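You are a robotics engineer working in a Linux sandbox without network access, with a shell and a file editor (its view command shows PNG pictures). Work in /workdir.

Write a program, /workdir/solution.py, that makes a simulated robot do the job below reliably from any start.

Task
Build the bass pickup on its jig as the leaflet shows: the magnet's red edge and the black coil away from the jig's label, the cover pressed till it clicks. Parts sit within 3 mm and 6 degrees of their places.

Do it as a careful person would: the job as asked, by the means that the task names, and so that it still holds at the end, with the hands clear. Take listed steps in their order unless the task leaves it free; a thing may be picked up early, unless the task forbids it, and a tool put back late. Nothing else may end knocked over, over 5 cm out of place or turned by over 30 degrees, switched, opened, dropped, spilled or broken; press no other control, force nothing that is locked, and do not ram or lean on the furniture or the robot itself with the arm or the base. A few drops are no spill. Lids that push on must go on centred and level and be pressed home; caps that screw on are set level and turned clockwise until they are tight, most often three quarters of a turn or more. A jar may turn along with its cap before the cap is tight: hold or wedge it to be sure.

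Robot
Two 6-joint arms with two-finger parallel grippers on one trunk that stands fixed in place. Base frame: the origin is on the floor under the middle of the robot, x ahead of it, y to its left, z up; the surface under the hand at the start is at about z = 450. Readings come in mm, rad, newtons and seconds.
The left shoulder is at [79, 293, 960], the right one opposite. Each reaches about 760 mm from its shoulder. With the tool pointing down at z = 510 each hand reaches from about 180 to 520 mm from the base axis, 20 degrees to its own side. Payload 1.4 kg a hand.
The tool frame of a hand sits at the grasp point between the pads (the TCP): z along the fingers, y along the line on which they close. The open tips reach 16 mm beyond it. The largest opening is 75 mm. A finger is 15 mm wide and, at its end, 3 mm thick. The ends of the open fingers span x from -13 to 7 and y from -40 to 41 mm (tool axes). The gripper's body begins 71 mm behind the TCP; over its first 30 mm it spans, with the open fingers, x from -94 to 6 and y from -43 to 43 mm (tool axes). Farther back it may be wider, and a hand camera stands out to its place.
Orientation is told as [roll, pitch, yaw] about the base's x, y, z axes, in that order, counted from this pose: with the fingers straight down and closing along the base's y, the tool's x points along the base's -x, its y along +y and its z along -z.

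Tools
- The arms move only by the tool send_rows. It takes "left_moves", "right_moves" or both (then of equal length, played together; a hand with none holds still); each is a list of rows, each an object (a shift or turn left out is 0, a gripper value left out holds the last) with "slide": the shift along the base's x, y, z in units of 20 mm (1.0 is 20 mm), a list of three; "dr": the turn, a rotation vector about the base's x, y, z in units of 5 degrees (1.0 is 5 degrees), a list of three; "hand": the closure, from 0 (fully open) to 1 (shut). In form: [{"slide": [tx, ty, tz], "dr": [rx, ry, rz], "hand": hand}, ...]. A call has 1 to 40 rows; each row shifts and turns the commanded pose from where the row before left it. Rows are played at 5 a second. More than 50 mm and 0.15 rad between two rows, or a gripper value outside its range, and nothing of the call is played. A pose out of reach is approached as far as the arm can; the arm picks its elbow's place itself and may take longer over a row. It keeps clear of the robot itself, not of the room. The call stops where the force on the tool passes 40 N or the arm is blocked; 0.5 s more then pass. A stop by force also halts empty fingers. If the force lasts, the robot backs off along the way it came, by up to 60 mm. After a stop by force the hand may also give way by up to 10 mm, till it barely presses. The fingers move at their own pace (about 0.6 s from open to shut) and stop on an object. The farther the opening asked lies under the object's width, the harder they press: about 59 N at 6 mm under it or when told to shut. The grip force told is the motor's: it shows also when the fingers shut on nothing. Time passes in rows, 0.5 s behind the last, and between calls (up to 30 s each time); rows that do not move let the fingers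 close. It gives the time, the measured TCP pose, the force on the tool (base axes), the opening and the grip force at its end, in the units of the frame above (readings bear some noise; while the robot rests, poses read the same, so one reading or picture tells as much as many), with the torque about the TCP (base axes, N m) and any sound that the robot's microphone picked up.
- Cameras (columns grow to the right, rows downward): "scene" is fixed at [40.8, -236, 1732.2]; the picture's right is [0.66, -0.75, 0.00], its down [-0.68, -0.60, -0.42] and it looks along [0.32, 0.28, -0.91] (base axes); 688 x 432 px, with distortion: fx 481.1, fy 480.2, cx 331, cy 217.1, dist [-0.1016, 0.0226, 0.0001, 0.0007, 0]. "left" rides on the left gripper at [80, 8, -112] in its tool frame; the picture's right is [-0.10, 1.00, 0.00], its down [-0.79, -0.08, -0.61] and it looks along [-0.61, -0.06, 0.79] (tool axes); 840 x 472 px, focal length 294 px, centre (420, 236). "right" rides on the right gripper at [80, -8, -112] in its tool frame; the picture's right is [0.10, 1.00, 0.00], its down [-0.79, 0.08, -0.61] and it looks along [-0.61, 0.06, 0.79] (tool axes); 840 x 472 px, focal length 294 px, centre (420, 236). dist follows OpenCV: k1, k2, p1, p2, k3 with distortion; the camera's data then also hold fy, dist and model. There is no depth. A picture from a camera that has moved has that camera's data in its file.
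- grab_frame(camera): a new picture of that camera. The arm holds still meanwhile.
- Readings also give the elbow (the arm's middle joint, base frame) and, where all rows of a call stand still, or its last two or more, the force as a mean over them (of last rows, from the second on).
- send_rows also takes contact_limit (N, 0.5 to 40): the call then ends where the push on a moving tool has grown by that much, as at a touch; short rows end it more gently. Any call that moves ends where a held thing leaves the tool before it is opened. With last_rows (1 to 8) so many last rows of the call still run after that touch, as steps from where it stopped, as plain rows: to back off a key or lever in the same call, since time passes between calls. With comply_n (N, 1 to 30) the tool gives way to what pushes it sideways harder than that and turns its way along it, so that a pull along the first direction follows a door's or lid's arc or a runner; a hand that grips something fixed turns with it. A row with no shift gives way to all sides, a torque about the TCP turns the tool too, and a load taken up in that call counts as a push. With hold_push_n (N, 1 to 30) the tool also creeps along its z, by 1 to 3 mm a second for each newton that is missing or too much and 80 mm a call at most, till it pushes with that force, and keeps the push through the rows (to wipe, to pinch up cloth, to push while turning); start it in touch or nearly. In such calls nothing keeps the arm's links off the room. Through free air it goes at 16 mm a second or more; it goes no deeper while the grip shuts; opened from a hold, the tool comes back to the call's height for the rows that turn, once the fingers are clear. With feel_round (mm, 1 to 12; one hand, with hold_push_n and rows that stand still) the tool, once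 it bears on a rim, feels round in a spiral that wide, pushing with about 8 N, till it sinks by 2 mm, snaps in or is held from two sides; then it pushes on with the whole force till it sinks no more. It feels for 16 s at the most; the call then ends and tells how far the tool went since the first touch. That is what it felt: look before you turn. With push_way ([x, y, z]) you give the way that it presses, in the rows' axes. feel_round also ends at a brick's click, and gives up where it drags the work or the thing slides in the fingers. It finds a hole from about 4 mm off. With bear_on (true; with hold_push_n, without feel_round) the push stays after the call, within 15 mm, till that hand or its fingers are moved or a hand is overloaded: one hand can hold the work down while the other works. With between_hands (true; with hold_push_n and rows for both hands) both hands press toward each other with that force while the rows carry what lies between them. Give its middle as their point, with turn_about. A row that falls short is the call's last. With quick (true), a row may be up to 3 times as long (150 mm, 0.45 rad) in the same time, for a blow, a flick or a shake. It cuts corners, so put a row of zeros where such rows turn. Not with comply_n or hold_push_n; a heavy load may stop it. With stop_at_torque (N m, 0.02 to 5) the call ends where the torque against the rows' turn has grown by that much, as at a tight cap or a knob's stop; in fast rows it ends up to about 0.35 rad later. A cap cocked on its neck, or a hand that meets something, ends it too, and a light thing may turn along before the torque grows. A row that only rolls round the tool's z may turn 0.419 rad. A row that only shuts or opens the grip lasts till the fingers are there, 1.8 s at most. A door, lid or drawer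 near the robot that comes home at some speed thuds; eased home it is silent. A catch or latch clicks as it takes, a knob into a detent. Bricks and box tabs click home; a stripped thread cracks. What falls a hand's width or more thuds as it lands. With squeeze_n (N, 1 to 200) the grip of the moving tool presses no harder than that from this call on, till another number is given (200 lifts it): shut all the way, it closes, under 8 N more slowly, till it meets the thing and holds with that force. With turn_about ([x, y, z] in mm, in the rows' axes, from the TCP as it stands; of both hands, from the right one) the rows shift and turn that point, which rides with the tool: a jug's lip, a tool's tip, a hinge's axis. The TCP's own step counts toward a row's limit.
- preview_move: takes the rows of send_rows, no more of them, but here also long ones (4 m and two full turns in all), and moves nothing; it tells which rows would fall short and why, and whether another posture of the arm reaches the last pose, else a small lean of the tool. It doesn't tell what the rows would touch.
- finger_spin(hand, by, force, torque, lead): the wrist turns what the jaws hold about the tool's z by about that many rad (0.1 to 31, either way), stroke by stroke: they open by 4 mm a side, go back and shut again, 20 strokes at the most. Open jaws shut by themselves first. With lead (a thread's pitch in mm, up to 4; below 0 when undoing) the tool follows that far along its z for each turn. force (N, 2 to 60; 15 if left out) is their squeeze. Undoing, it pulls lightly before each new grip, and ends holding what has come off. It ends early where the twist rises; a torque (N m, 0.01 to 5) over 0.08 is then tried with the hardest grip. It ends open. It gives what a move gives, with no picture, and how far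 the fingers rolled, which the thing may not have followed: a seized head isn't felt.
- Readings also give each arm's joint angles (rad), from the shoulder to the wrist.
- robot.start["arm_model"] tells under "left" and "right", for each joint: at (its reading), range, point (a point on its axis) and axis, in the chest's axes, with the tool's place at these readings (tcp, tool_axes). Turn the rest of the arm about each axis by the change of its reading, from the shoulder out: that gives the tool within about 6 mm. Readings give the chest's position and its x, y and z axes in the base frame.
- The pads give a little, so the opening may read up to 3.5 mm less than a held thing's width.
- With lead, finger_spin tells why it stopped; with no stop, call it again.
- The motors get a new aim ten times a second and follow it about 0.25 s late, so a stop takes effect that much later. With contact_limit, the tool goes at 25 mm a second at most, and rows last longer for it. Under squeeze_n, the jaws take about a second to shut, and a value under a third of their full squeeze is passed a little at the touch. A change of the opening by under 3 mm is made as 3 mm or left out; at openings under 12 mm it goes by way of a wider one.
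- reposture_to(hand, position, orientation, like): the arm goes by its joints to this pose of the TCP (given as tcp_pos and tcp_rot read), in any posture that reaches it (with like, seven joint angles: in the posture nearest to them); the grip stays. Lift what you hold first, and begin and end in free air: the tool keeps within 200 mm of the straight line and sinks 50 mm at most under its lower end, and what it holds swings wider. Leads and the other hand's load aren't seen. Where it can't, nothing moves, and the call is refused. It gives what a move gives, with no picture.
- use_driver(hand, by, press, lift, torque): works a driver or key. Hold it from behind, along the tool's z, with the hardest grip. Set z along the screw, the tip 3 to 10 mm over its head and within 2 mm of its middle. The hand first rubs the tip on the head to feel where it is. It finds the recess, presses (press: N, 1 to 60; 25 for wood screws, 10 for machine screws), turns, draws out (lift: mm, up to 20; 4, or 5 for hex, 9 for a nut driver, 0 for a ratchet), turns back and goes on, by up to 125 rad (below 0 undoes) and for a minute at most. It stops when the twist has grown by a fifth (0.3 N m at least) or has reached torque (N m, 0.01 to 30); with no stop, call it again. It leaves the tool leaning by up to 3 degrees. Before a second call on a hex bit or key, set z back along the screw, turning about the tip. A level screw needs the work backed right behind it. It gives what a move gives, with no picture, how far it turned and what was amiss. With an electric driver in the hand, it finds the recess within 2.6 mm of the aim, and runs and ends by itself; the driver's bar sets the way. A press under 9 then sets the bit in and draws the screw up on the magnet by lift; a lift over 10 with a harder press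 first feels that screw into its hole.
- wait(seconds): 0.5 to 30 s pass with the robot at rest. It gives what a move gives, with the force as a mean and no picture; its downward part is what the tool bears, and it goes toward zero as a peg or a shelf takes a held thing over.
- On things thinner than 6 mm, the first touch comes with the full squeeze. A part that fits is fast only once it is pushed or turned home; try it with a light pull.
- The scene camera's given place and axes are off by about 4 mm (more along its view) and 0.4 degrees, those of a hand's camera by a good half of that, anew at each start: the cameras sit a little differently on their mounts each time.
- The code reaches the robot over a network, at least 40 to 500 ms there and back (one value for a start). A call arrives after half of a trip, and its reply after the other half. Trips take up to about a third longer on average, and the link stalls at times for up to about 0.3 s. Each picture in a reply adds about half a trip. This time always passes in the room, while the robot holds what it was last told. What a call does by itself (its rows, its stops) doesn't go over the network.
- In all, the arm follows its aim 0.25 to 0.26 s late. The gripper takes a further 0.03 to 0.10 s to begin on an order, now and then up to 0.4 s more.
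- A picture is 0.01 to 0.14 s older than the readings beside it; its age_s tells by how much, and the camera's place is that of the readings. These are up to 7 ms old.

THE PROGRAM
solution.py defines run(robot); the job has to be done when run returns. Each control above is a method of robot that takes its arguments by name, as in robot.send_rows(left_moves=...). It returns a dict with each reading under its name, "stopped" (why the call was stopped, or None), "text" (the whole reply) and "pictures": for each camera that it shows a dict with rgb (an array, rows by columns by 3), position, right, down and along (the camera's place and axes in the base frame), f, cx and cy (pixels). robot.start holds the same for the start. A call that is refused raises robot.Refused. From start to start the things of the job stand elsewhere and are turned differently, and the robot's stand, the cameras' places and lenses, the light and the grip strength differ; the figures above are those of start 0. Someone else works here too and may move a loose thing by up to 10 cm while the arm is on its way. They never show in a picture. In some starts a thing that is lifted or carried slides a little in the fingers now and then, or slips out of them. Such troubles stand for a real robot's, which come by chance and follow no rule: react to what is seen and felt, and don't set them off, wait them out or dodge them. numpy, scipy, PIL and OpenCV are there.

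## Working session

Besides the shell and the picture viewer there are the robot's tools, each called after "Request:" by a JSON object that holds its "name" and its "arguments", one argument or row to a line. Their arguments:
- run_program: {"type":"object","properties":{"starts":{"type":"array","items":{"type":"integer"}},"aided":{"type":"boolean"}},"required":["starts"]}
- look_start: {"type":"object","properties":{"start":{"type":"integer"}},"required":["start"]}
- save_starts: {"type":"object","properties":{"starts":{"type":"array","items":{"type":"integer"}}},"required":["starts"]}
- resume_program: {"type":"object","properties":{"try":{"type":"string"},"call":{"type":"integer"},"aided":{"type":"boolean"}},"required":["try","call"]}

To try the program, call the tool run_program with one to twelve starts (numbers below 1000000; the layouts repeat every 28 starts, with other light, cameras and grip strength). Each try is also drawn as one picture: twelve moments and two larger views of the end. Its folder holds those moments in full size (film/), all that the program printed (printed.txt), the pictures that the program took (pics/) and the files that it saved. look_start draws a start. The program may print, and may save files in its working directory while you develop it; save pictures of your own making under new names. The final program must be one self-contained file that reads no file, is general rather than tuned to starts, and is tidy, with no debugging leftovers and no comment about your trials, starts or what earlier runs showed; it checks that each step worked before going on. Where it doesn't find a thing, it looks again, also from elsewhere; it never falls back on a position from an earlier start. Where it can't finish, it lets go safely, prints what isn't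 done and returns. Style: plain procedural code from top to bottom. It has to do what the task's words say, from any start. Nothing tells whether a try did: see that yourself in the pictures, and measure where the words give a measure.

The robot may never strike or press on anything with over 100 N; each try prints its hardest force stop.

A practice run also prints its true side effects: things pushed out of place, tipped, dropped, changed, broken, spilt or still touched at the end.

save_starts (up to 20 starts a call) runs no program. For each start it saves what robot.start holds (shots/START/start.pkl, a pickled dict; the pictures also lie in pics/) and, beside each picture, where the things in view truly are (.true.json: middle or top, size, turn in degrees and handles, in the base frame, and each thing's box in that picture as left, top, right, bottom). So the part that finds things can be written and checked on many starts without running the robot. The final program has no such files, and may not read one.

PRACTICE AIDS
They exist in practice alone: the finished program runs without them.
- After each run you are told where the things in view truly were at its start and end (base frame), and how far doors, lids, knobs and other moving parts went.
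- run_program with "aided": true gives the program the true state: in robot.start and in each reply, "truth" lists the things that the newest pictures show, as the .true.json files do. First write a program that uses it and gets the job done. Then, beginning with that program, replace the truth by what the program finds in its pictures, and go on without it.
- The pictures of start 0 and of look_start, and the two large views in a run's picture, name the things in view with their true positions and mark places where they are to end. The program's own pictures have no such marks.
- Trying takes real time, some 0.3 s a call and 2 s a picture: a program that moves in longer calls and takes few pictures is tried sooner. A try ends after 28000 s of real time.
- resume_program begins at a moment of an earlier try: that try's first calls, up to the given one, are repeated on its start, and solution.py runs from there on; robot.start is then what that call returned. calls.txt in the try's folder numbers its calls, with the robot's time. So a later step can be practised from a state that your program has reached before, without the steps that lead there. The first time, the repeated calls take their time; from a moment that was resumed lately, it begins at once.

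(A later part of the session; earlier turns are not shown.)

```bash
cd /workdir && cat src/h_job.py dev/hooks.py dev/lib.py dev/brief.py dev/ed.py
```

```text
# ---------------------------------------------------------------- the job

def step_of(name, kind, on, at, entry, drop, tolerance):
    """A part goes to a place on another.

    Its guides begin at the height entry and take it within the tolerance; it is let go at the height drop.
    """
    return {"name": name, "kind": kind, "on": on, "at": at, "entry": entry, "drop": drop, "tolerance": tolerance}


STEPS = [step_of("plate", "plate", "jig", (0, 0, 16), 12.5, 0, 0.9),
         step_of("magnet", "magnet", "plate", (0, 0, 2.5), 4, 0, 0.9),
         step_of("cream coil", "coil", "plate", (0, -12, 10.5), 8.5, 0, 0.8),
         step_of("black coil", "coil", "plate", (0, 12, 10.5), 8.5, 5.8, 0.8)]
STEPS += [step_of(f"pole in hole {k + 1} of the {coil}", "pole", coil, (x, 0, -8), 20, 12, 0.5)
          for coil in ("black coil", "cream coil") for k, x in enumerate(POLE_HOLES)]
STEPS += [step_of("cover", "cover", "plate", (0, 0, 2.5), 20, 4, 1.0),
          step_of("ring", "ring", "cover", (0, 0, 0), 23, 18, 1.5)]
PUSHES = {"pole": 7, "cover": 34, "ring": 10}   # the parts that may be pressed home, and how hard


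def done(step):
    return step["name"] in THINGS and not THINGS[step["name"]]["loose"]


def parts_for(step):
    return loose_poles() if step["kind"] == "pole" else [THINGS[step["name"]]] if step["name"] in THINGS else []


def nearest_place(thing, step):
    """The pose that completes the step and is nearest to the thing's, and the twist from there to the thing."""
    places = THINGS[step["on"]]["pose"] @ places_for(step)
    place = min(places, key=lambda place: norm(pose_twist(inv(place) @ thing["pose"])[3:]))
    return place, pose_twist(inv(place) @ thing["pose"])


def on_guides(thing, step):
    off = nearest_place(thing, step)[1]
    return norm(off[:2]) < 3 and off[2] < step["entry"] + 2 and norm(off[3:]) < rad(15)


def seated(thing, step):
    """Whether the thing is seen to lie in its place; if so, it is noted as built in."""
    off = nearest_place(thing, step)[1]
    if norm(off[:2]) > 2 or off[2] > (3.5 if step["kind"] == "pole" else 2.2) or norm(off[3:5]) > rad(3):
        return False
    if step["kind"] == "cover" and not JOB["clicked"]:
        return False
    del THINGS[thing["name"]]
    settle(add_thing(step["name"], step["kind"], THINGS[step["on"]]["pose"] @ shift(*step["at"]), KNOWN))
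    THINGS[step["name"]]["loose"] = False
    return True


def inspect(hand, thing):
    """Looks how a thing lies on its guides. Tells whether it is there."""
    thing["freedom"] = ON_GUIDES
    return still_there(hand, thing, 4)


def fetch(step):
    """Picks up a part for the step, first of all one that is stuck there. Gives the hand that holds it, or None."""
    for thing in sorted(parts_for(step), key=lambda thing: not on_guides(thing, step)):
        plan = choose_grasp(thing, step)
        if plan:
            if pick(thing, plan):
                return plan["hand"]
            set_fingers(plan["hand"], plan["opening"])
            return None
    return None


def bring(step):
    """Sets a part on the guides of the step, with a change of grip if need be. Gives the part, or None."""
    for _ in range(4):
        hand = fetch(step)
        if not hand:
            return None
        thing = JOB["held"]
        home = inv(THINGS["jig"]["pose"]) @ thing["prior"]
        look(hand)
        base, offset, final = choose_place(hand, step) or (THINGS["jig"], home, False)
        JOB["clicked"] = False
        if not place(hand, base, offset, step if final else None):
            if holding(hand):
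                place(hand, THINGS["jig"], home, None)
            return None
        if final:
            return thing if inspect(hand, thing) else None
        if is_on_edge(thing):
            return None
    return None


def build_in(step):
    """Tries to carry out a step. Tells whether it is done."""
    there = [thing for thing in parts_for(step) if on_guides(thing, step)]
    if there and seated(there[0], step):
        return True
    thing = there[0] if there and step["kind"] in PUSHES and not JOB.get("pressed") else bring(step)
    JOB["pressed"] = False
    for _ in range(3):
        if not thing or not on_guides(thing, step):
            return False
        if seated(thing, step):
            return True
        hand = step["kind"] in PUSHES and push_home(thing, PUSHES[step["kind"]])
        JOB["pressed"] = True
        if not (hand and inspect(hand, thing)):
            return False
    return seated(thing, step)


def run(robot):
    set_up(robot)
    for hand in SIDE:
        park(hand)
    known = False
    for step in STEPS:
        JOB.update(setbacks=0, pressed=False)
        while not done(step) and JOB["setbacks"] < 6:
            known = (known or find_everything(survey(), step)) and build_in(step)
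            JOB["setbacks"] += 1
        if not done(step):
            print("Not done:", ", ".join(step["name"] for step in STEPS if not done(step)))
            break
    for hand in SIDE:
        park(hand)


# ======== dev hooks
import pickle as _pk, traceback as _tb, copy as _cp, time as _tm, resource as _rs
np.set_printoptions(precision=2,suppress=True,linewidth=200);cv2.setNumThreads(1)
_E=[None,-1];_OUT=[];_FL={}
def _p(*a):
    _OUT.append(f"{JOB['reply']['time_s']:5.0f} "+' '.join(f'{x:.2f}' if isinstance(x,float) else str(x) for x in a))
def _d(t): return np.r_[t[:3],np.degrees(t[3:])].round(1)
def _snap(): return {n:{k:v for k,v in t.items() if k!='shape'} for n,t in THINGS.items()},_cp.deepcopy(ARMS),JOB['held'] and JOB['held']['name']
def _wrap(name,after=None,before=None):
    f=globals()[name]
    def g(*a,**k):
        b=before(*a,**k) if before else None
        r=f(*a,**k)
        if after: after(r,b,*a,**k)
        return r
    globals()[name]=g
def _flush():
    if 'f' not in _FL: _FL['f']=open('log.pkl','wb')
    if _E[0]: _pk.dump(_E[0],_FL['f']);_FL['f'].flush()
    open('out.txt','w').write('\n'.join(_OUT)+'\n')
_make=make_view
def make_view(hand,picture):
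    _flush();_E[1]+=1
    if JOB['reply']['time_s']>2700 or JOB['setbacks']>3: raise SystemExit('capped')
    _E[0]=dict(hand=hand,pic={k:v for k,v in picture.items() if k!='rgb'},state=_snap(),t=JOB['reply']['time_s'],job=_cp.deepcopy({k:v for k,v in JOB.items() if k in('misses','let_go','setbacks')}))
    return _make(hand,picture)
def _look(r,b,hand,sought=None,scope=1.0):
    _E[0].update(after=_snap(),sought=sought and sought['name'],scope=scope,score=r);h=JOB['held']
    _p(f'  look#{_E[1]}','dtool',_d(pose_twist(inv(b[0])@tool_pose(hand)))[:3],*(('score',float(r),'moved',_d(pose_twist(inv(b[1])@sought['pose']))) if sought else ()),
       *(('held',float(h['score']),_d(pose_twist(h['grip']@inv(h['first grip'])))) if h else ()))
_wrap('look',_look,lambda hand,sought=None,scope=1:(tool_pose(hand),sought and sought['pose']))
def _survey(r,b,views,step):
    _E[0].update(after=_snap(),survey=True,bare=JOB.get('bare'))
    _p(f'SURVEY#{_E[1]}',r,' '.join(f"{n[:7]}:{t['score']:.2f}"+'^'*int(t['freedom'] is PROPPED or t['freedom'] is FALLEN) for n,t in THINGS.items() if 'score' in t and (t['loose'] or n=='rest')))
    bi=[t for t in THINGS.values() if not t['loose'] and t['kind'] in GRIPS]
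    if bi: _p(' built',' '.join(f"{t['kind']}:{search(best_views(views,t,6),t,KNOWN,(FINE,),20,4)[1]:.2f}" for t in bi))
_wrap('find_everything',_survey)
def trace2(step,score,pose,n): score>.4 and _p(' at place',step['name'],float(score),n,_d(nearest_place({'pose':pose},step)[1]))
def _desc(T): return f"({T[0,3]:.0f},{T[1,3]:.0f}) yaw{np.degrees(np.arctan2(-T[0,1],T[1,1])):.0f} lean{np.degrees(np.arcsin(-T[2,0])):.0f}"
_wrap('choose_grasp',lambda r,b,thing,step:_p('PLAN',thing['name'],'EDGE'*is_on_edge(thing)+'FALLEN'*(thing['freedom'] is FALLEN),*((r['hand'],float(r['cost']),_desc(r['pose']@r['approach']),'tip',carry(r['grasp'],[.6,0,16]).round(),'skew',np.degrees(norm(pose_twist(inv(r['grasp'])@r['approach'])[3:])).round(),'open',round(r['opening'])) if r else ('none',))))
_wrap('choose_place',lambda r,b,hand,step:_p(' to',r and (r[0]['name'],r[2],_desc(r[0]['pose']@r[1]@inv(JOB['held']['grip'])))))
_wrap('pick',lambda r,b,thing,plan:_p(' pick',r,'open',ARMS[plan['hand']]['opening'],'off',_d(pose_twist(thing['grip']@plan['grasp'])) if r else ''))
_wrap('enter',lambda r,b,hand,base,offset,step:_p('  enter',r,*((_d(pose_twist(inv(base['pose']@offset)@work_pose(hand))),JOB['reply'][hand+'_wrist_force']) if JOB['held'] else ())),lambda hand,base,offset,step:_FL.update(place=base['pose']@offset))
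_wrap('dip',lambda r,b,hand,depth:_p('  dip',r,float(depth),(work_pose(hand)-b)[:3,3],JOB['reply'][hand+'_wrist_force']),lambda hand,depth:work_pose(hand))
_wrap('draw',lambda r,b,hand,way:_p('  draw',b,'->',_d(pose_twist(inv(_FL['place'])@work_pose(hand))),JOB['reply'][hand+'_wrist_force']),lambda hand,way:_d(pose_twist(inv(_FL['place'])@work_pose(hand))))
_wrap('press',lambda r,b,hand,force:_p('  press',JOB['clicked'],(work_pose(hand)-b)[:3,3],_desc(b),*[f'{f[2]:.0f}N:{p[2]-b[2,3]:.1f}' for f,p in _F[-12:]]),lambda hand,force:(_F.clear(),work_pose(hand))[1])
_F=[]
def trace(count,miss,high,turn,across): _OUT[-1]+=f' | {count} miss {miss:.1f} high {high:.1f} tilt {np.degrees(norm(turn[:2])):.1f}'
_wrap('place',lambda r,b,*a:_p(' place',r))
_wrap('seated',lambda r,b,thing,step:_p(' SEATED',step['name'],r,b),lambda thing,step:_d(nearest_place(thing,step)[1]))
_wrap('holding',lambda r,b,hand:b and not r and _p(' LOST',b['name'],ARMS[hand]['opening'],JOB['let_go'][b['name']][:3,3]),lambda hand:JOB['held'])
_wrap('reset_command',None,lambda hand:JOB['reply']['time_s']>3 and _p('  !!CUT',JOB['reply']['stopped']))
def _snd(r,b,hand,*a,**k):
    _F.append((JOB['reply'][hand+'_wrist_force'],work_pose(hand)[:3,3].round(1).tolist()))
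    for l in JOB['reply']['text'].split('\n'):
        if not l.startswith(('left','right','chest','time','stop')) and l.strip(): _p('  >>',l)
_wrap('play',_snd)
_run=run
def run(robot):
    t0=_tm.time()
    try: _run(robot)
    except (Exception,SystemExit): _OUT.append(_tb.format_exc())
    _flush()
    print('real',round(_tm.time()-t0),'cpu',round(_tm.process_time()),'MB',_rs.getrusage(0).ru_maxrss//1000,'seated',sum(map(done,STEPS)),'surveys',sum('SURVEY' in l for l in _OUT),'misses',sum('enter False' in l for l in _OUT),'lost',sum('LOST' in l for l in _OUT),_OUT[-1][-150:] if 'Traceback' in _OUT[-1] else '')
# dev: loads src parts into one namespace
import glob,pickle,sys,time,os
def load_src(ns,upto='z'):
    for f in sorted(glob.glob('/workdir/src/*.py')):
        if os.path.basename(f)[0]<=upto: exec(compile(open(f).read(),f,'exec'),ns)
load_src(globals())
np.set_printoptions(precision=2,suppress=True,linewidth=170)
class FakeRobot:
    Refused=KeyError
    def reposture_to(s,**k): raise KeyError
    def preview_move(s,**k): return {'text':''}
def load_survey(run):
    out,st,cams=pickle.load(open(f'/workdir/runs/{run}/survey.pkl','rb'))
    r=FakeRobot();r.start=dict(st,pictures=cams);set_up(r)
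    for o in out: o['pic']['rgb']=cv2.imdecode(o['pic']['rgb'],1)
    return out
def survey_views(run):
    out=load_survey(run);V=[]
    for o in out:
        a=ARMS[o['hand']];a['q']=o['q'];a['opening']=o['opening']
        v=make_view(o['hand'],o['pic']);v['tag']=o['tag'];V.append(v)
    return V
def truth(start):
    import json
    T=[]
    for f in glob.glob(f'/workdir/shots/{start%28}/**/*.true.json',recursive=True):
        d=json.load(open(f));d=d if isinstance(d,list) else d['things']
        for t in d:
            if not any(t['name']==u['name'] and t['centre']==u['centre'] for u in T): T.append(t)
    return T
def overlay(view,things=None,sc=1,crop=None,mask=True,r=1):
    im=view['rgb'][...,::-1].copy();o=np.zeros(2)
    if mask:
        e=cv2.morphologyEx(view['free'].astype(np.uint8),cv2.MORPH_GRADIENT,np.ones((2,2)));im[e>0]=(0,255,0)
    if crop is not None:
        o=np.clip(np.array(crop[:2])-np.array(crop[2:])/2,0,np.array(im.shape[1::-1])-crop[2:]).astype(int);im=im[o[1]:o[1]+crop[3],o[0]:o[0]+crop[2]]
    im=cv2.resize(im,None,fx=sc,fy=sc,interpolation=cv2.INTER_CUBIC if sc>=1 else cv2.INTER_AREA)
    for t in (THINGS.values() if things is None else things):
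        e=visible_edges(view,t)
        for p in project(view,carry(t['pose'],e[:,:3])): cv2.circle(im,tuple((((p-o+.5)*sc-.5)*16).astype(int).tolist()),int(12*r),(255,0,255),-1,cv2.LINE_AA,4)
    return im
def montage(ims,nc,out='/workdir/tmp/a.png'):
    ims=list(ims)
    while len(ims)%nc: ims.append(ims[0]*0)
    cv2.imwrite(out,np.vstack([np.hstack(ims[i:i+nc]) for i in range(0,len(ims),nc)]))
def calibrated(run,tag='cal'):
    V=survey_views(run);T,E,B=pickle.load(open(f'/workdir/tmp/{tag}_{run}.pkl','rb'))
    for n,t in T.items(): t['shape']=SHAPES[t['kind']];THINGS[n]=t
    for h in SIDE: ARMS[h]['errors']=E[h]
    for v,b in zip(V,B): v['bias']=b;place_view(v)
    return V
def save_cal(run,V,tag='cal'): pickle.dump((dict(THINGS),{h:ARMS[h]['errors'] for h in SIDE},[v['bias'] for v in V]),open(f'/workdir/tmp/{tag}_{run}.pkl','wb'))
def ortho_img(V,pose,hx,hy,z,res=.33,grid=10):
    G=np.stack(np.meshgrid(np.arange(-hx,hx,res),np.arange(hy,-hy,-res),[z],indexing='xy'),-1)[:,:,0];G=carry(pose,G)
    A=0;W=1e-9
    for v in V:
        p=project(v,G).astype(np.float32);w=sample(v['free'],p)*(200/norm(G-v['pose'][:3,3],axis=2))**6
        A=A+w[...,None]*tones(v,cv2.remap(v['rgb'],p[...,0],p[...,1],1));W=W+w
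    im=np.clip(np.exp(A/W[...,None])*135-10,0,255).astype(np.uint8)[...,::-1].copy()
    for x in np.arange(-200,201,grid):
        for y in np.arange(-200,201,grid): cv2.circle(im,(int((x+hx)/res),int((hy-y)/res)),1 if x or y else 3,(255,0,255),-1)
    return im
TN={'base plate':'plate','bar magnet':'magnet','black coil':'black coil','cream coil':'cream coil','mounting ring':'ring','pickup cover':'cover'}
def centre(t): return carry(t['pose'],[0,0,{'plate':9.5}.get(t['kind'],t['shape']['size'][2]/2)])
def tilt(t): return np.degrees(np.arccos(t['pose'][2,2]))
def truth_frame(run):
    TT=truth(int(run.split('start')[1]));T={TN[t['name']]:t for t in TT if t['name'] in TN and TN[t['name']] in THINGS}
    B=np.array([centre(THINGS[n])[:2] for n in T]);A=np.array([T[n]['centre'][:2] for n in T])
    a,b=A-A.mean(0),B-B.mean(0);th=np.arctan2((a[:,0]*b[:,1]-a[:,1]*b[:,0]).sum(),(a*b).sum())
    G=shift(*B.mean(0))@spin(2,th)@shift(*-A.mean(0))
    return G,[dict(t,centre=carry(G,t['centre'])) for t in TT]
def load_log(run):
    global LOG,PICS
    f=open(f'/workdir/runs/{run}/log.pkl','rb');LOG=[]
    try:
        while 1: LOG.append(pickle.load(f))
    except (EOFError,pickle.UnpicklingError): pass
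    if isinstance(LOG[0],tuple): LOG=LOG[0][0]
    for e in LOG: e['pic'].pop('rgb',0)
    PICS=sorted((p for p in glob.glob(f'/workdir/runs/{run}/pics/*.png') if '/000_' not in p),key=lambda p:int(os.path.basename(p).split('_')[0]))
    JOB.update(held=None,misses=[],clicked=False,robot=None,lost={},setbacks=0);return LOG,None
def restore(st):
    import copy
    T,A,h=copy.deepcopy(st);THINGS.clear();ARMS.update(A)
    for n,t in T.items(): t['shape']=SHAPES[t['kind']];THINGS[n]=t
    JOB['held']=THINGS[h] if h else None
def log_view(k,after=True):
    e=LOG[k];restore(e['after'] if after and 'after' in e and 'survey' not in e else e['state'])
    v=make_view(e['hand'],dict(e['pic'],rgb=cv2.imread(PICS[k])[...,::-1].copy()))
    if JOB['held']: JOB['held']['pose']=v['tool']@JOB['held']['grip']
    return v
def show(run,ks,nc=2,sc=2,size=(420,280),c=(420,170),**kw):
    load_log(run);ims=[]
    for k in ks:
        im=overlay(log_view(k),sc=sc,crop=c+size,**kw);cv2.putText(im,str(k),(5,25),0,.8,(0,255,255),2);ims.append(im)
    montage(ims,nc)

def trace(*a): pass
def trace2(step,score,pose,n): print(f"{score:.2f}@{nearest_place({'pose':pose},step)[1][2]:.0f}:{n}",end='\n' if nearest_place({'pose':pose},step)[1][2]>17.3 else ' ')
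def log_survey(run,last=27,redo=True):
    L,_=load_log(run);V=[log_view(k,False) for k in range(last-27,last+1)]
    JOB.update(L[last].get('job',{'let_go':{}}))
    if redo:
        step=next(s for s in STEPS if not done(s));find_everything(V,step)
        print(' '.join(f"{n[:7]}:{t['score']:.2f}"+'^'*int(t['freedom'] is PROPPED or t['freedom'] is FALLEN) for n,t in THINGS.items() if 'score' in t and (t['loose'] or n=='rest')))
    return V
def log_state(run,last):
    load_log(run);restore(LOG[last]['after']);JOB.update(bare=LOG[last]['bare'],robot=FakeRobot(),let_go={},misses=[],setbacks=0)
def desc(T): return f"({T[0,3]:.0f},{T[1,3]:.0f}) yaw{np.degrees(np.arctan2(-T[0,1],T[1,1])):.0f} lean{np.degrees(np.arcsin(-T[2,0])):.0f}"
def plan_text(r): return r and f"{r['hand']} {r['cost']:.1f} {desc(r['pose']@r['approach'])} tip {carry(r['grasp'],[.6,0,16]).round()} skew {np.degrees(norm(pose_twist(inv(r['grasp'])@r['approach'])[3:])):.0f} open {r['opening']:.0f}"
def step_named(n): return next(s for s in STEPS if s['name']==n)
def top_view(run,last,sc=2.4):
    load_log(run);A=LOG[last]['after'][1];V=[]
    for k in range(last-27,last+1):
        v=log_view(k,False)
        for h in SIDE: ARMS[h]['errors']=A[h]['errors']
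        place_view(v);V.append(v)
    restore(LOG[last]['after'])
    m=bench_mosaic(V,12);im=cv2.resize(np.clip(np.exp(m)*135-10,0,255).astype(np.uint8)[...,::-1],None,fx=sc,fy=sc)
    for t in THINGS.values():
        for c in box_corners(t['shape']['boxes']):
            if t['kind']!='leaflet': cv2.polylines(im,[cv2.convexHull(((cell_of(carry(t['pose'],c))+.5)*sc).astype(np.int32))],1,(255,0,255) if t['loose'] else (0,200,0),1)
    return im[::-1,::-1]
import sys,re
# compact view of out.txt
for run in sys.argv[1:]:
    print('=====',run);cur=''
    for l in open(f'/workdir/runs/{run}/out.txt'):
        l=l.rstrip()
        m=re.search(r'look#(\d+).*\| (\d+) miss (\S+) high (\S+) tilt (\S+)',l)
        if m:
            if m[2]=='0': cur+=f' #{m[1]}['
            cur+=f'{m[3]}/{float(m[4]):.0f} ';continue
        if 'look#' in l:
            s=re.search(r'(score|held) (\S+)',l)
            if s and float(s[2])<.4: cur+=f" (#{re.search(r'look#(\d+)',l)[1]} {s[1]} {s[2]})"
            continue
        if cur: print('      ',cur);cur=''
        print(re.sub(r' +',' ',l)[:230])
def sub(f,a,b,c=1):
    s=open(f).read()
    assert s.count(a)>=1,(f,a)
    assert c!=1 or s.count(a)==1,(f,a,s.count(a))
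    open(f,'w').write(s.replace(a,b))
def between(f,a,b,new):
    s=open(f).read();i=s.index(a);j=s.index(b,i) if b else len(s)
    open(f,'w').write(s[:i]+new+s[j:])
A,B,C,D,F,P,G,J,H=['/workdir/'+x for x in 'src/a_head.py src/b_arm.py src/c_shapes.py src/d_vision.py src/e_find.py src/f_plan.py src/g_act.py src/h_job.py dev/hooks.py'.split()]
```

```bash
cd /workdir && ls runs | tail -12 && python dev/brief.py 027_start16 | head -150
```

```text
024_start13
025_start13
026_start13
027_start1
027_start11
027_start12
027_start14
027_start15
027_start16
027_start19
027_start5
027_start8
===== 027_start16
 134 SURVEY#27 True cover:0.69 ring:0.76 cream c:0.63 black c:0.67 plate:0.77^ pole 1:0.54 pole 2:0.51 pole 3:0.51 pole 4:0.46 pole 5:0.45 pole 6:0.44 pole 7:0.42^ pole 8:0.33
 134 PLAN plate right 1.12 (305,63) yaw96 lean5 tip [-10. 0. 5.] skew 0.00 open 66
        #29[1.8/1  #30[2.0/0 1.4/-0 0.6/0 
 191 pick True open 47.00 off [-0.2 0. 0.1 0. -0.1 0. ]
 191 to ('jig', True, '(428,-30) yaw93 lean5')
        #35[1.3/0 0.4/0 
 211 dip True 6.04 [-2.36 -0.94 -6.23] [-0.8, -0.8, -1.1]
 214 enter True [ 0.8 -0.1 0.4 -0. -0.1 0.1] [-1.7, -1.0, 1.5]
 220 place True
 220 SEATED plate True [ 0.3 -0.1 0.6 0.1 0.1 0.1]
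 351 SURVEY#66 True cover:0.70 ring:0.81 cream c:0.65 magnet:0.81 rest:0.78 pole 1:0.50 pole 2:0.49 pole 3:0.46 pole 4:0.46 pole 5:0.45 pole 6:0.40 pole 7:0.39 pole 8:0.48^
 351 built plate:0.83
 351 PLAN magnet right 11.48 (633,-43) yaw59 lean45 tip [0. 0. 6.] skew 30.00 open 42
        #68[2.6/4 
 405 dip True 2.85 [-2.61 -0.27 -8.29] [-1.7, -0.2, 1.1]
       4.6/-4 
 418 dip False -3.44 [ 0.58 -0.71 2.01] [0.5, 0.6, -0.4]
       2.7/-2  #71[1.1/-0 
 428 pick True open 12.10 off [ 0.2 -0. -0.9 0. -0.1 -0. ]
 428 to ('plate', True, '(428,-29) yaw93 lean46')
        #74[2.1/0 0.6/1 
 458 dip False 6.34 [-2.1 0.08 -6.3 ] [-1.3, -1.1, -0.1]
 458 enter False [-0.5 0.1 2.5 0.2 0.9 0.1] [-1.3, -1.1, -0.1]
        #77[1.5/-0 1.0/1 0.6/1 
 483 dip False 6.25 [-1.91 0.46 -5.55] [0.5, -0.5, -0.9]
 483 enter False [-1.1 0.5 3.2 -0.1 -0.2 0.2] [0.5, -0.5, -0.9]
        #81[2.0/-2 0.5/-1 
 505 dip False 4.51 [-1.18 0.69 -3.18] [-0.9, -0.6, 0.3]
 505 enter False [-1.3 -0.4 3.8 -0.4 0.1 0.1] [-0.9, -0.6, 0.3]
        #84[0.7/2 
 528 dip False 7.91 [-2.99 -0.36 -7.49] [-1.3, -0.2, 0.3]
 528 enter False [-1.3 0.1 2.9 -0.1 -0. 0.1] [-1.3, -0.2, 0.3]
        #86[1.1/-1 0.9/-1 
 549 dip False 4.36 [-1.85 0.96 -3.49] [0.6, 0.1, 0.0]
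 549 enter False [-0.8 -1.1 3.4 -0.3 -0.2 0.1] [0.6, 0.1, 0.0]
        #89[0.8/2 
 571 dip False 7.27 [-2.76 -0.26 -6.63] [-0.8, -0.6, -0.2]
 571 enter False [-1.4 0.1 3.1 -0.2 0.1 0.1] [-0.8, -0.6, -0.2]
 574 place False
 581 place True
 711 at place magnet 0.54 1 [ 0.2 -1.4 -1.4 1.9 0.4 0.6]
 711 at place magnet 0.45 2 [-0.1 -0.7 2.3 -0. 0.7 0.2]
 711 SURVEY#118 True rest:0.78 magnet:0.54 cover:0.73 ring:0.79 cream c:0.66 black c:0.73 pole 1:0.48 pole 2:0.47 pole 3:0.47 pole 4:0.46 pole 5:0.45 pole 6:0.43 pole 7:0.47^ pole 8:0.36
 711 built plate:0.81
 711 SEATED magnet False [-0.1 -2.5 0.2 1.7 0.3 0.5]
 711 PLAN magnet right 3.78 (424,-22) yaw93 lean0 tip [4. 0. 2.] skew 0.00 open 20
        #120[1.0/0  #121[1.9/10 
 773 dip False 8.55 [ 0.13 0.59 -0.53] [-1.2, -1.1, 2.8]
       2.1/9 
 790 dip False 7.86 [ 0.19 0.04 -0.29] [0.4, -0.2, 2.8]
       2.3/8 
 802 dip True 6.89 [-3.54 -2.31 -9.35] [0.7, 0.0, 0.7]
       0.8/0 
 808 pick True open 12.40 off [ 0.4 0. 0.1 0. -0.1 0. ]
 808 to ('plate', True, '(427,-22) yaw93 lean-0')
        #127[2.8/0 0.8/1 
 827 dip True 6.24 [-2.2 -2.13 -6.71] [-0.9, -1.6, -0.5]
 829 enter True [-0.2 0.2 0.1 0.2 -0.1 0.3] [-2.0, -2.7, 0.1]
 835 place True
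 835 SEATED magnet True [ 0. 0.3 0.4 0.4 -0.2 0.2]
 835 PLAN cream coil right 1.33 (442,-210) yaw85 lean-0 tip [-10. 0. 2.] skew 0.00 open 41
        #132[2.5/0  #133[2.1/-0 0.5/-0 
 859 pick True open 22.20 off [ 0.2 0. -0.4 0. 0.3 0. ]
 859 to ('plate', True, '(415,-28) yaw93 lean0')
        #137[1.1/-2 0.7/-2 
 877 dip True 3.97 [-1.82 -0.79 -5.93] [-0.1, -0.2, -0.7]
 879 enter True [ 0.5 -0.3 0.5 -0.1 0. 0.1] [-1.3, -1.1, 1.8]
 885 place True
 885 SEATED cream coil True [-0. -0.4 0.8 0.7 -0.6 0. ]
 885 PLAN black coil right 2.85 (338,-220) yaw29 lean0 tip [-10. 0. 7.] skew 0.00 open 41
        #142[1.9/0  #143[1.0/0 
 908 pick True open 22.10 off [0.9 0. 0.1 0. 0.3 0. ]
 908 to ('plate', True, '(439,-27) yaw93 lean0')
        #146[2.4/-2 0.5/-1 
 930 dip True 4.38 [-1.29 -0.58 -6.95] [-1.0, -1.3, -0.1]
 932 enter True [ 0.1 0.1 4.7 -0.1 0.5 0.3] [-2.1, -1.7, 0.0]
 937 place True
 937 SEATED black coil True [ 0. 0.3 -0.3 -0.5 -0.1 0.1]
 937 PLAN pole 1 none
 937 PLAN pole 2 left 0.94 (297,224) yaw-45 lean-5 tip [ 0. 0. 14.] skew 0.00 open 28
        #151[2.7/1  #152[2.2/1 2.3/1 2.2/1 1.8/1 0.3/1 
 974 pick True open 7.90 off [0.8 0. 1.1 0. 0.3 0. ]
 974 to ('black coil', True, '(439,13) yaw63 lean-5')
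        #159[1.8/0 0.5/1 
 995 dip True 6.11 [-0.54 2.8 -5.74] [-1.8, 2.1, -0.1]
        (#161 held 0.00)
 998 enter True [ 0.3 0.6 11.5 0.2 -0.1 0.1] [0.2, 0.0, 0.0]
 1003 place True
 1003 SEATED pole in hole 1 of the black coil True [ 0.1 0.1 0.8 -0.7 0.4 -0. ]
 1003 PLAN pole 1 left 1.19 (468,72) yaw-120 lean-5 tip [ 0. 0. 14.] skew 0.00 open 28
        #164[1.7/2  #165[2.5/0 1.1/-0 
 1031 pick True open 8.00 off [-0.2 0. -0. 0. 0.5 0. ]
 1031 to ('black coil', True, '(439,-7) yaw63 lean-4')
        #169[1.2/2 0.3/2 
 1059 dip True 8.04 [-3.48 2.34 -9.32] [-2.3, 2.4, -1.6]
        (#171 held 0.00)
 1062 enter True [ 0.6 0.6 9.8 0.2 -0.8 -0.2] [-1.9, 0.3, -1.0]
 1067 place True
 1067 SEATED pole in hole 2 of the black coil True [ 0. 0. 0.3 -0.3 0.2 -0. ]
 1067 PLAN pole 3 left 4.77 (638,43) yaw-30 lean40 tip [ 0. 0. 14.] skew 0.00 open 28
        #174[2.1/-4 
 1090 dip True -3.21 [ 1.78 -0.83 2.96] [2.2, -1.6, 0.1]
       1.4/-2  #176[1.0/-2 
 1101 dip True -1.51 [ 0.68 -0.64 1.15] [2.6, -1.2, 0.1]
       0.9/-2 
 1107 pick True open 8.20 off [-1.7 0. -0.3 0. -0.6 0. ]
 1107 to ('black coil', True, '(436,-17) yaw-72 lean39')
        #180[2.3/3 
 1125 dip True 2.00 [-1.46 0.02 -3.14] [1.0, 0.0, 0.0]
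       2.2/-0 0.7/0 0.7/0 0.4/1 
 1146 dip False 6.13 [-1.97 -0.1 -4.01] [-1.3, 0.7, 1.1]
 1146 enter False [ 0.5 -0.9 20.6 -0.4 -0.1 -0.3] [-1.3, 0.7, 1.1]
        #186[2.0/1 0.2/2 
 1169 dip False 7.27 [-1.21 0.4 -5.16] [0.6, -0.6, 0.7]
 1169 enter False [ 1.1 0.1 20.6 -0.3 -0.4 -0.1] [0.6, -0.6, 0.7]
        #189[1.6/0 0.9/2 0.6/2 0.6/2 
 1196 dip False 7.14 [-1.75 0.08 -4.79] [-1.8, 1.1, -0.1]
 1196 enter False [ 1.4 -0. 20.9 -0.1 -0.4 -0.3] [-1.8, 1.1, -0.1]
        #194[1.6/-1 0.8/0 0.3/1 
 1221 dip False 6.22 [-0.16 1.3 -4.06] [0.4, -0.4, 0.7]
 1221 enter False [ 0.4 1.4 20.7 -0.2 -0.4 -0.1] [0.4, -0.4, 0.7]
        #198[1.8/-0 0.4/0 
 1243 dip False 5.90 [-0.78 0.11 -3.81] [0.9, -0.6, 0.8]
 1243 enter False [ 0.7 0.5 20.6 -0.2 -0.3 -0.2] [0.9, -0.6, 0.8]
        #201[1.9/2 0.7/3 0.4/3 
 1269 dip False 8.26 [-1.49 0.59 -6.03] [0.6, 0.3, 0.2]
 1269 enter False [ 1. 0.6 20.7 -0.2 -0.4 -0.3] [0.6, 0.3, 0.2]
 1272 place False
 1290 place True
 1418 at place pole in hole 3 of the black coil 0.49 0 [-0.2 0.6 -3.7 1.9 1.5 0. ]
 1418 at place pole in hole 4 of the black coil 0.49 0 [-0.1 -0.3 -3.2 -0.2 0.8 -0.1]
 1418 at place pole in hole 1 of the cream coil 0.48 0 [-0.1 -0.6 -4.3 -0.7 -0.2 0.1]
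 1418 at place pole in hole 2 of the cream coil 0.50 0 [ 0. -0.5 -4.6 -0.1 0.1 0.1]
 1418 at place pole in hole 3 of the cream coil 0.49 0 [-0.2 -0.8 -4.2 -1.2 -0.3 -0. ]
 1418 at place pole in hole 4 of the cream coil 0.49 0 [-0.2 0.1 -4.2 0.6 1.7 0.2]
 1418 SURVEY#232 True rest:0.78 cover:0.77 ring:0.81 pole 1:0.49 pole 2:0.47 pole 3:0.46 pole 4:0.45 pole 5:0.43 pole 6:0.41^
 1418 built plate:0.88 magnet:0.00 coil:0.64 coil:0.73 pole:0.54 pole:0.50
 1418 PLAN pole 1 left 4.98 (637,45) yaw-30 lean40 tip [ 0. 0. 14.] skew 0.00 open 22
        #234[1.0/3  #235[1.0/3 
 1478 dip True 1.92 [-0.26 0.33 -1.16] [0.3, -0.1, 0.1]
       0.6/2 
 1485 pick True open 7.90 off [ 1.1 0. 1.3 0. -0.1 0. ]
 1485 to ('black coil', True, '(434,-19) yaw-57 lean40')
        #239[2.0/2 0.0/4 
 1506 dip True 2.51 [-0.8 0.56 -2.45] [-0.7, 0.4, 0.2]
       0.1/1 
 1521 dip False 6.88 [-1.61 0.99 -5.44] [-0.9, 0.4, 0.4]
 1521 enter False [ 0.2 -0.1 19.9 -0.3 -0.4 0.2] [-0.9, 0.4, 0.4]
        #243[1.6/3 
```

```bash
cd /workdir && python dev/brief.py 027_start16 | sed -n 150,330p | cut -c1-170 | grep -v "place True\|dip True"
```

```text
        #243[1.6/3 
       1.5/-2 1.0/-1 0.6/-1 
        (#247 held 0.00)
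 1553 enter True [-1.9 0.7 11.6 -0.2 1.2 0. ] [0.9, 0.6, 0.5]
 1558 SEATED pole in hole 3 of the black coil True [-0. -0.1 0. -0. 0.1 0. ]
 1558 PLAN pole 2 right 1.04 (510,-239) yaw-90 lean-5 tip [ 0. 0. 14.] skew 0.00 open 28
        #250[2.8/1  #251[2.0/-4 
       2.1/2 0.6/2 
 1599 pick True open 7.90 off [-0.7 0. 2.1 0. -0.4 0. ]
 1599 to ('black coil', True, '(441,-48) yaw-57 lean-6')
        #256[1.6/1 0.6/0 1.2/1 0.7/1 0.3/1 
        (#261 held 0.00)
 1630 enter True [-0.2 0.7 13.3 -0. 0. 0.1] [0.8, -0.7, -0.2]
 1635 SEATED pole in hole 4 of the black coil True [ 0.1 0.2 1.2 -0.8 0.4 0. ]
 1635 PLAN pole 3 left 0.95 (448,250) yaw-90 lean-5 tip [ 0. 0. 14.] skew 0.00 open 28
        #264[1.5/3  #265[0.2/2 
 1662 pick True open 8.00 off [0. 0. 2.1 0. 0.1 0. ]
 1662 to ('cream coil', True, '(415,11) yaw63 lean-5')
        #268[2.6/2 0.4/3 
       0.3/-2 
        (#271 held 0.00)
 1697 enter True [ 0.4 -0.1 13.5 0.2 0.5 0.1] [0.2, -0.2, -0.7]
 1702 SEATED pole in hole 1 of the cream coil True [-0. -0.1 0. 0.6 0. -0. ]
 1702 PLAN pole 4 left 0.96 (368,85) yaw-120 lean-5 tip [ 0. 0. 14.] skew 0.00 open 28
        #274[1.0/1  #275[2.1/1 0.2/1 
 1730 pick True open 7.90 off [0. 0. 0.7 0. 0.5 0. ]
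 1730 to ('cream coil', True, '(416,-8) yaw63 lean-4')
        #279[1.0/2 1.1/2 0.3/2 
        (#282 held 0.00)
 1761 enter True [ 0.6 -0.4 14.7 0. -0.5 -0.2] [1.7, -1.3, 0.5]
 1766 SEATED pole in hole 2 of the cream coil True [-0. -0. 0.2 0.4 0. 0. ]
 1766 PLAN pole 5 left 0.95 (324,211) yaw-90 lean-5 tip [ 0. 0. 14.] skew 0.00 open 28
        #285[1.1/1  #286[1.1/1 
 1791 pick True open 7.90 off [ 0.6 0. 1.1 0. -0.2 0. ]
 1791 to ('cream coil', True, '(413,-30) yaw-147 lean-6')
        #289[0.7/1 0.9/1 0.5/1 
        (#292 held 0.00)
 1816 enter True [-0.7 -0.2 13.2 -0. 0.4 0.2] [0.4, 0.2, 0.3]
 1821 SEATED pole in hole 3 of the cream coil True [0. 0. 0.1 0. 0.1 0. ]
 1821 PLAN pole 6 FALLEN left 3.33 (338,120) yaw1 lean43 tip [ 0. 0. 14.] skew 0.00 open 28
        #295[3.9/0 2.6/-0  #297[3.4/0 4.1/0 2.8/1 1.0/3 
       1.1/1 
 1861 pick True open 7.90 off [ 1.1 0. 0.5 0. -1.6 0. ]
        (#302 held 0.00)
 1861 to ('cream coil', True, '(407,-54) yaw-147 lean-37')
        (#303 held 0.00) #304[2.0/1 1.0/-0 0.9/-0 0.6/-0 0.6/-0 
        (#309 held 0.00)
 1894 enter True [-0.5 0.3 10.6 0.3 -0.4 0.1] [-1.0, 3.6, -1.4]
 1900 SEATED pole in hole 4 of the cream coil True [-0.1 -0. 0.1 0.2 -0.2 0. ]
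 1900 PLAN cover none
 2036 at place cover 0.59 1 [-0. 0. -0.3 -0.5 -0.9 -0.2]
 2036 at place cover 0.57 2 [ 0.1 -0. 0.9 0.3 0.3 0.2]
 2036 at place cover 0.53 3 [-0.4 -0.5 2.2 0.8 1.3 -0.2]
 2036 SURVEY#338 True rest:0.78 cover:0.59 ring:0.80
 2036 built plate:0.88 magnet:0.00 coil:0.00 coil:0.00 pole:0.53 pole:0.51 pole:0.54 pole:0.53 pole:0.50 pole:0.52 pole:0.52 pole:0.56
 2036 SEATED cover False [-0.3 -0.2 0.1 -0. -0.6 -0.5]
 2036 SEATED cover False [-0.3 -0.2 0.1 -0. -0.6 -0.5]
        #340[2.4/1 0.9/2 
 2082 dip False 10.00 [-3.04 -1.83 -9.22] [1.4, 0.1, 2.5]
 2098 !!CUT stopped in row 4 (right hand): the arm was blocked (hand on something outside); the commanded pose is now the measured one
 2099 press False [ 0.03 -0.54 -0.26] (425,-18) yaw32 lean9 3N:0.4 9N:0.4 12N:0.4 15N:0.3 18N:0.4 21N:0.4 23N:-0.5 25N:-0.5 28N:-2.5 30N:-4.7 2N:-0.3
 2104 SEATED cover False [-0. -0.2 -6.8 1.6 0.8 -0.3]
        #344[0.9/8 
       0.5/1 
 2148 dip False 10.00 [ 0.64 0.28 -0.06] [1.2, -0.6, 4.2]
 2164 !!CUT stopped in row 3 (left hand): the arm was blocked (hand on something outside); the commanded pose is now the measured one
 2165 press False [-0.31 0.08 0.34] (429,-21) yaw-132 lean13 5N:-0.7 10N:-1.0 13N:-1.6 18N:-1.8 18N:-2.4 21N:-2.7 23N:-4.5 26N:-4.8 27N:-9.4 30N:-10.0 2N:0.3
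 2170 SEATED cover False [ 0.3 -0.3 -7.2 1.7 1.9 -0.3]
        #348[1.8/4 
 2202 dip False 2.52 [-1.35 -1.83 -2.72] [-1.7, -1.2, 0.6]
       1.7/1 1.7/1 1.9/1 1.0/1 
 2227 dip False 10.00 [-0.13 -0.13 -0.12] [-0.8, 0.0, 3.1]
 2243 !!CUT stopped in row 4 (right hand): the arm was blocked (hand on something outside); the commanded pose is now the measured one
 2244 press False [-0.39 0.12 0.1 ] (428,-18) yaw48 lean8 6N:0.5 10N:0.3 12N:0.3 16N:0.5 19N:0.6 21N:-0.3 24N:-0.4 27N:-0.3 29N:-3.2 32N:-4.4 2N:0.1
 2249 SEATED cover False [ 0.6 -0.6 -10.7 4.1 2.7 0.5]
 2381 at place cover 0.51 1 [-0.1 0.2 -1.6 -0.5 0.8 0.1]
 2381 at place cover 0.48 2 [-0. -0.1 1.1 0.6 -0.7 0.1]
 2381 at place cover 0.40 3 [-0.1 -0.5 3. 3.1 -0.4 0.1]
 2381 SURVEY#381 True rest:0.78 cover:0.51 ring:0.81
 2381 built plate:0.91 magnet:0.00 coil:0.00 coil:0.00 pole:0.56 pole:0.54 pole:0.52 pole:0.57 pole:0.56 pole:0.54 pole:0.58 pole:0.60
 2381 SEATED cover False [-0.3 -0.1 -1.9 -1.2 0.7 0.1]
 2381 PLAN cover right 2.21 (427,-18) yaw93 lean1 tip [0. 0. 7.] skew 0.00 open 74
        (#382 score 0.31)
 2408 pick False open 73.60 off
 2541 at place cover 0.45 1 [-0.1 0. 0.4 0. -0.5 0.3]
 2541 at place cover 0.49 2 [-0. 0. 0.9 0.7 0.1 -0.1]
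 2541 at place cover 0.45 3 [ 0.3 -0.2 1.9 0.9 -0.1 0.1]
 2541 SURVEY#410 True rest:0.78 cover:0.49 ring:0.78
 2541 built plate:0.88 magnet:0.00 coil:0.00 coil:0.00 pole:0.56 pole:0.53 pole:0.53 pole:0.56 pole:0.57 pole:0.58 pole:0.56 pole:0.54
 2541 SEATED cover False [-0.4 -0.5 1.2 0.3 0.2 -0.1]
 2541 SEATED cover False [-0.4 -0.5 1.2 0.3 0.2 -0.1]
        #412[2.9/2 0.5/1 
 2599 !!CUT stopped in row 4 (right hand): the arm was blocked (hand on something outside); the commanded pose is now the measured one
 2600 press False [ 0.17 -0.18 -0.35] (425,-21) yaw32 lean10 4N:0.2 7N:0.1 11N:0.2 15N:0.3 17N:0.6 20N:0.7 24N:-0.7 26N:-0.3 27N:-4.5 30N:-4.5 3N:-0.3
 2605 SEATED cover False [ 0.4 -0.6 2. 0.9 1.3 0.5]
        #416[2.9/-0 3.0/0 3.3/1 1.5/1 
 2644 dip False 10.00 [-1.06 1.21 -8.28] [0.3, -0.6, 3.1]
 2660 !!CUT stopped in row 4 (left hand): the arm was blocked (hand on something outside); the commanded pose is now the measured one
 2661 press False [-1.03 -0.29 0.26] (427,-20) yaw-12 lean11 3N:-0.4 9N:-0.7 12N:-1.0 15N:-1.7 18N:-1.8 20N:-2.3 22N:-3.5 24N:-4.3 26N:-4.8 30N:-7.9 2N:0.3
 2666 SEATED cover False [-0.6 -0.2 0.9 2.2 0.5 0.1]
        #422[1.7/1 1.4/0 
 2705 dip False 10.00 [-2.36 -1.65 -7.78] [-0.9, 0.2, 1.2]
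 2721 !!CUT stopped in row 4 (right hand): the arm was blocked (hand on something outside); the commanded pose is now the measured one
 2722 press False [ 0.37 -0.6 -0.37] (426,-19) yaw138 lean13 4N:0.3 8N:0.0 12N:0.1 16N:0.3 18N:0.4 20N:0.0 22N:-0.8 25N:-1.5 28N:-4.9 30N:-4.8 2N:-0.4
Traceback (most recent call last):
 File "solution.py", line 1903, in run
 try: _run(robot)
 ~~~~^^^^^^^
 File "solution.py", line 1834, in run
 known = (known or find_everything(survey(), step)) and build_in(step)
 ~~~~~~~~^^^^^^
 File "solution.py", line 1821, in build_in
 if not (hand and inspect(hand, thing)):
 ~~~~~~~^^^^^^^^^^^^^
 File "solution.py", line 1770, in inspect
 return still_there(hand, thing, 4)
 File "solution.py", line 1523, in still_there
 return look(hand, thing, scope) > PRESENT.get(thing["kind"], 0.45)
 ~~~~^^^^^^^^^^^^^^^^^^^^
 File "solution.py", line 1855, in g
 r=f(*a,**k)
 File "solution.py", line 1504, in look
 view = take_view(hand)
 File "solution.py", line 1462, in take_view
 return make_view(hand, reply["pictures"][hand])
 File "solution.py", line 1866, in make_view
 if JOB['reply']['time_s']>2700 or JOB['setbacks']>3: raise SystemExit('capped')
 ^^^^^^^^^^^^^^^^^^^^^^^^^^
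SystemExit: capped
```

```bash
cd /workdir && ls runs/027_start11 runs/027_start11/* | head -30; grep -n "preview" runs/027_start11/calls.txt | head -20 | cut -c1-300
```

```text
runs/027_start11/calls.txt
runs/027_start11/film.png
runs/027_start11/log.pkl
runs/027_start11/out.txt
runs/027_start11/printed.txt
runs/027_start11/solution.py

runs/027_start11:
calls.txt
film
film.png
log.pkl
out.txt
pics
printed.txt
solution.py

runs/027_start11/film:
00_0s.png
01_25s.png
02_64s.png
03_95s.png
04_123s.png
05_186s.png
06_250s.png
07_311s.png
08_396s.png
09_501s.png
10_653s.png
11_780s.png
62:62 165.7 s preview_move
80:80 199.2 s preview_move
103:103 236.9 s preview_move
116:116 263.4 s preview_move
198:198 450.6 s preview_move
199:199 450.8 s preview_move
200:200 451.0 s preview_move
201:201 451.2 s preview_move
202:202 451.4 s preview_move
203:203 451.5 s preview_move
204:204 451.7 s preview_move
205:205 451.9 s preview_move
206:206 452.1 s preview_move
207:207 452.3 s preview_move
208:208 452.5 s preview_move
209:209 452.7 s preview_move
210:210 452.9 s preview_move
211:211 453.1 s preview_move
212:212 453.3 s preview_move
213:213 453.5 s preview_move
```

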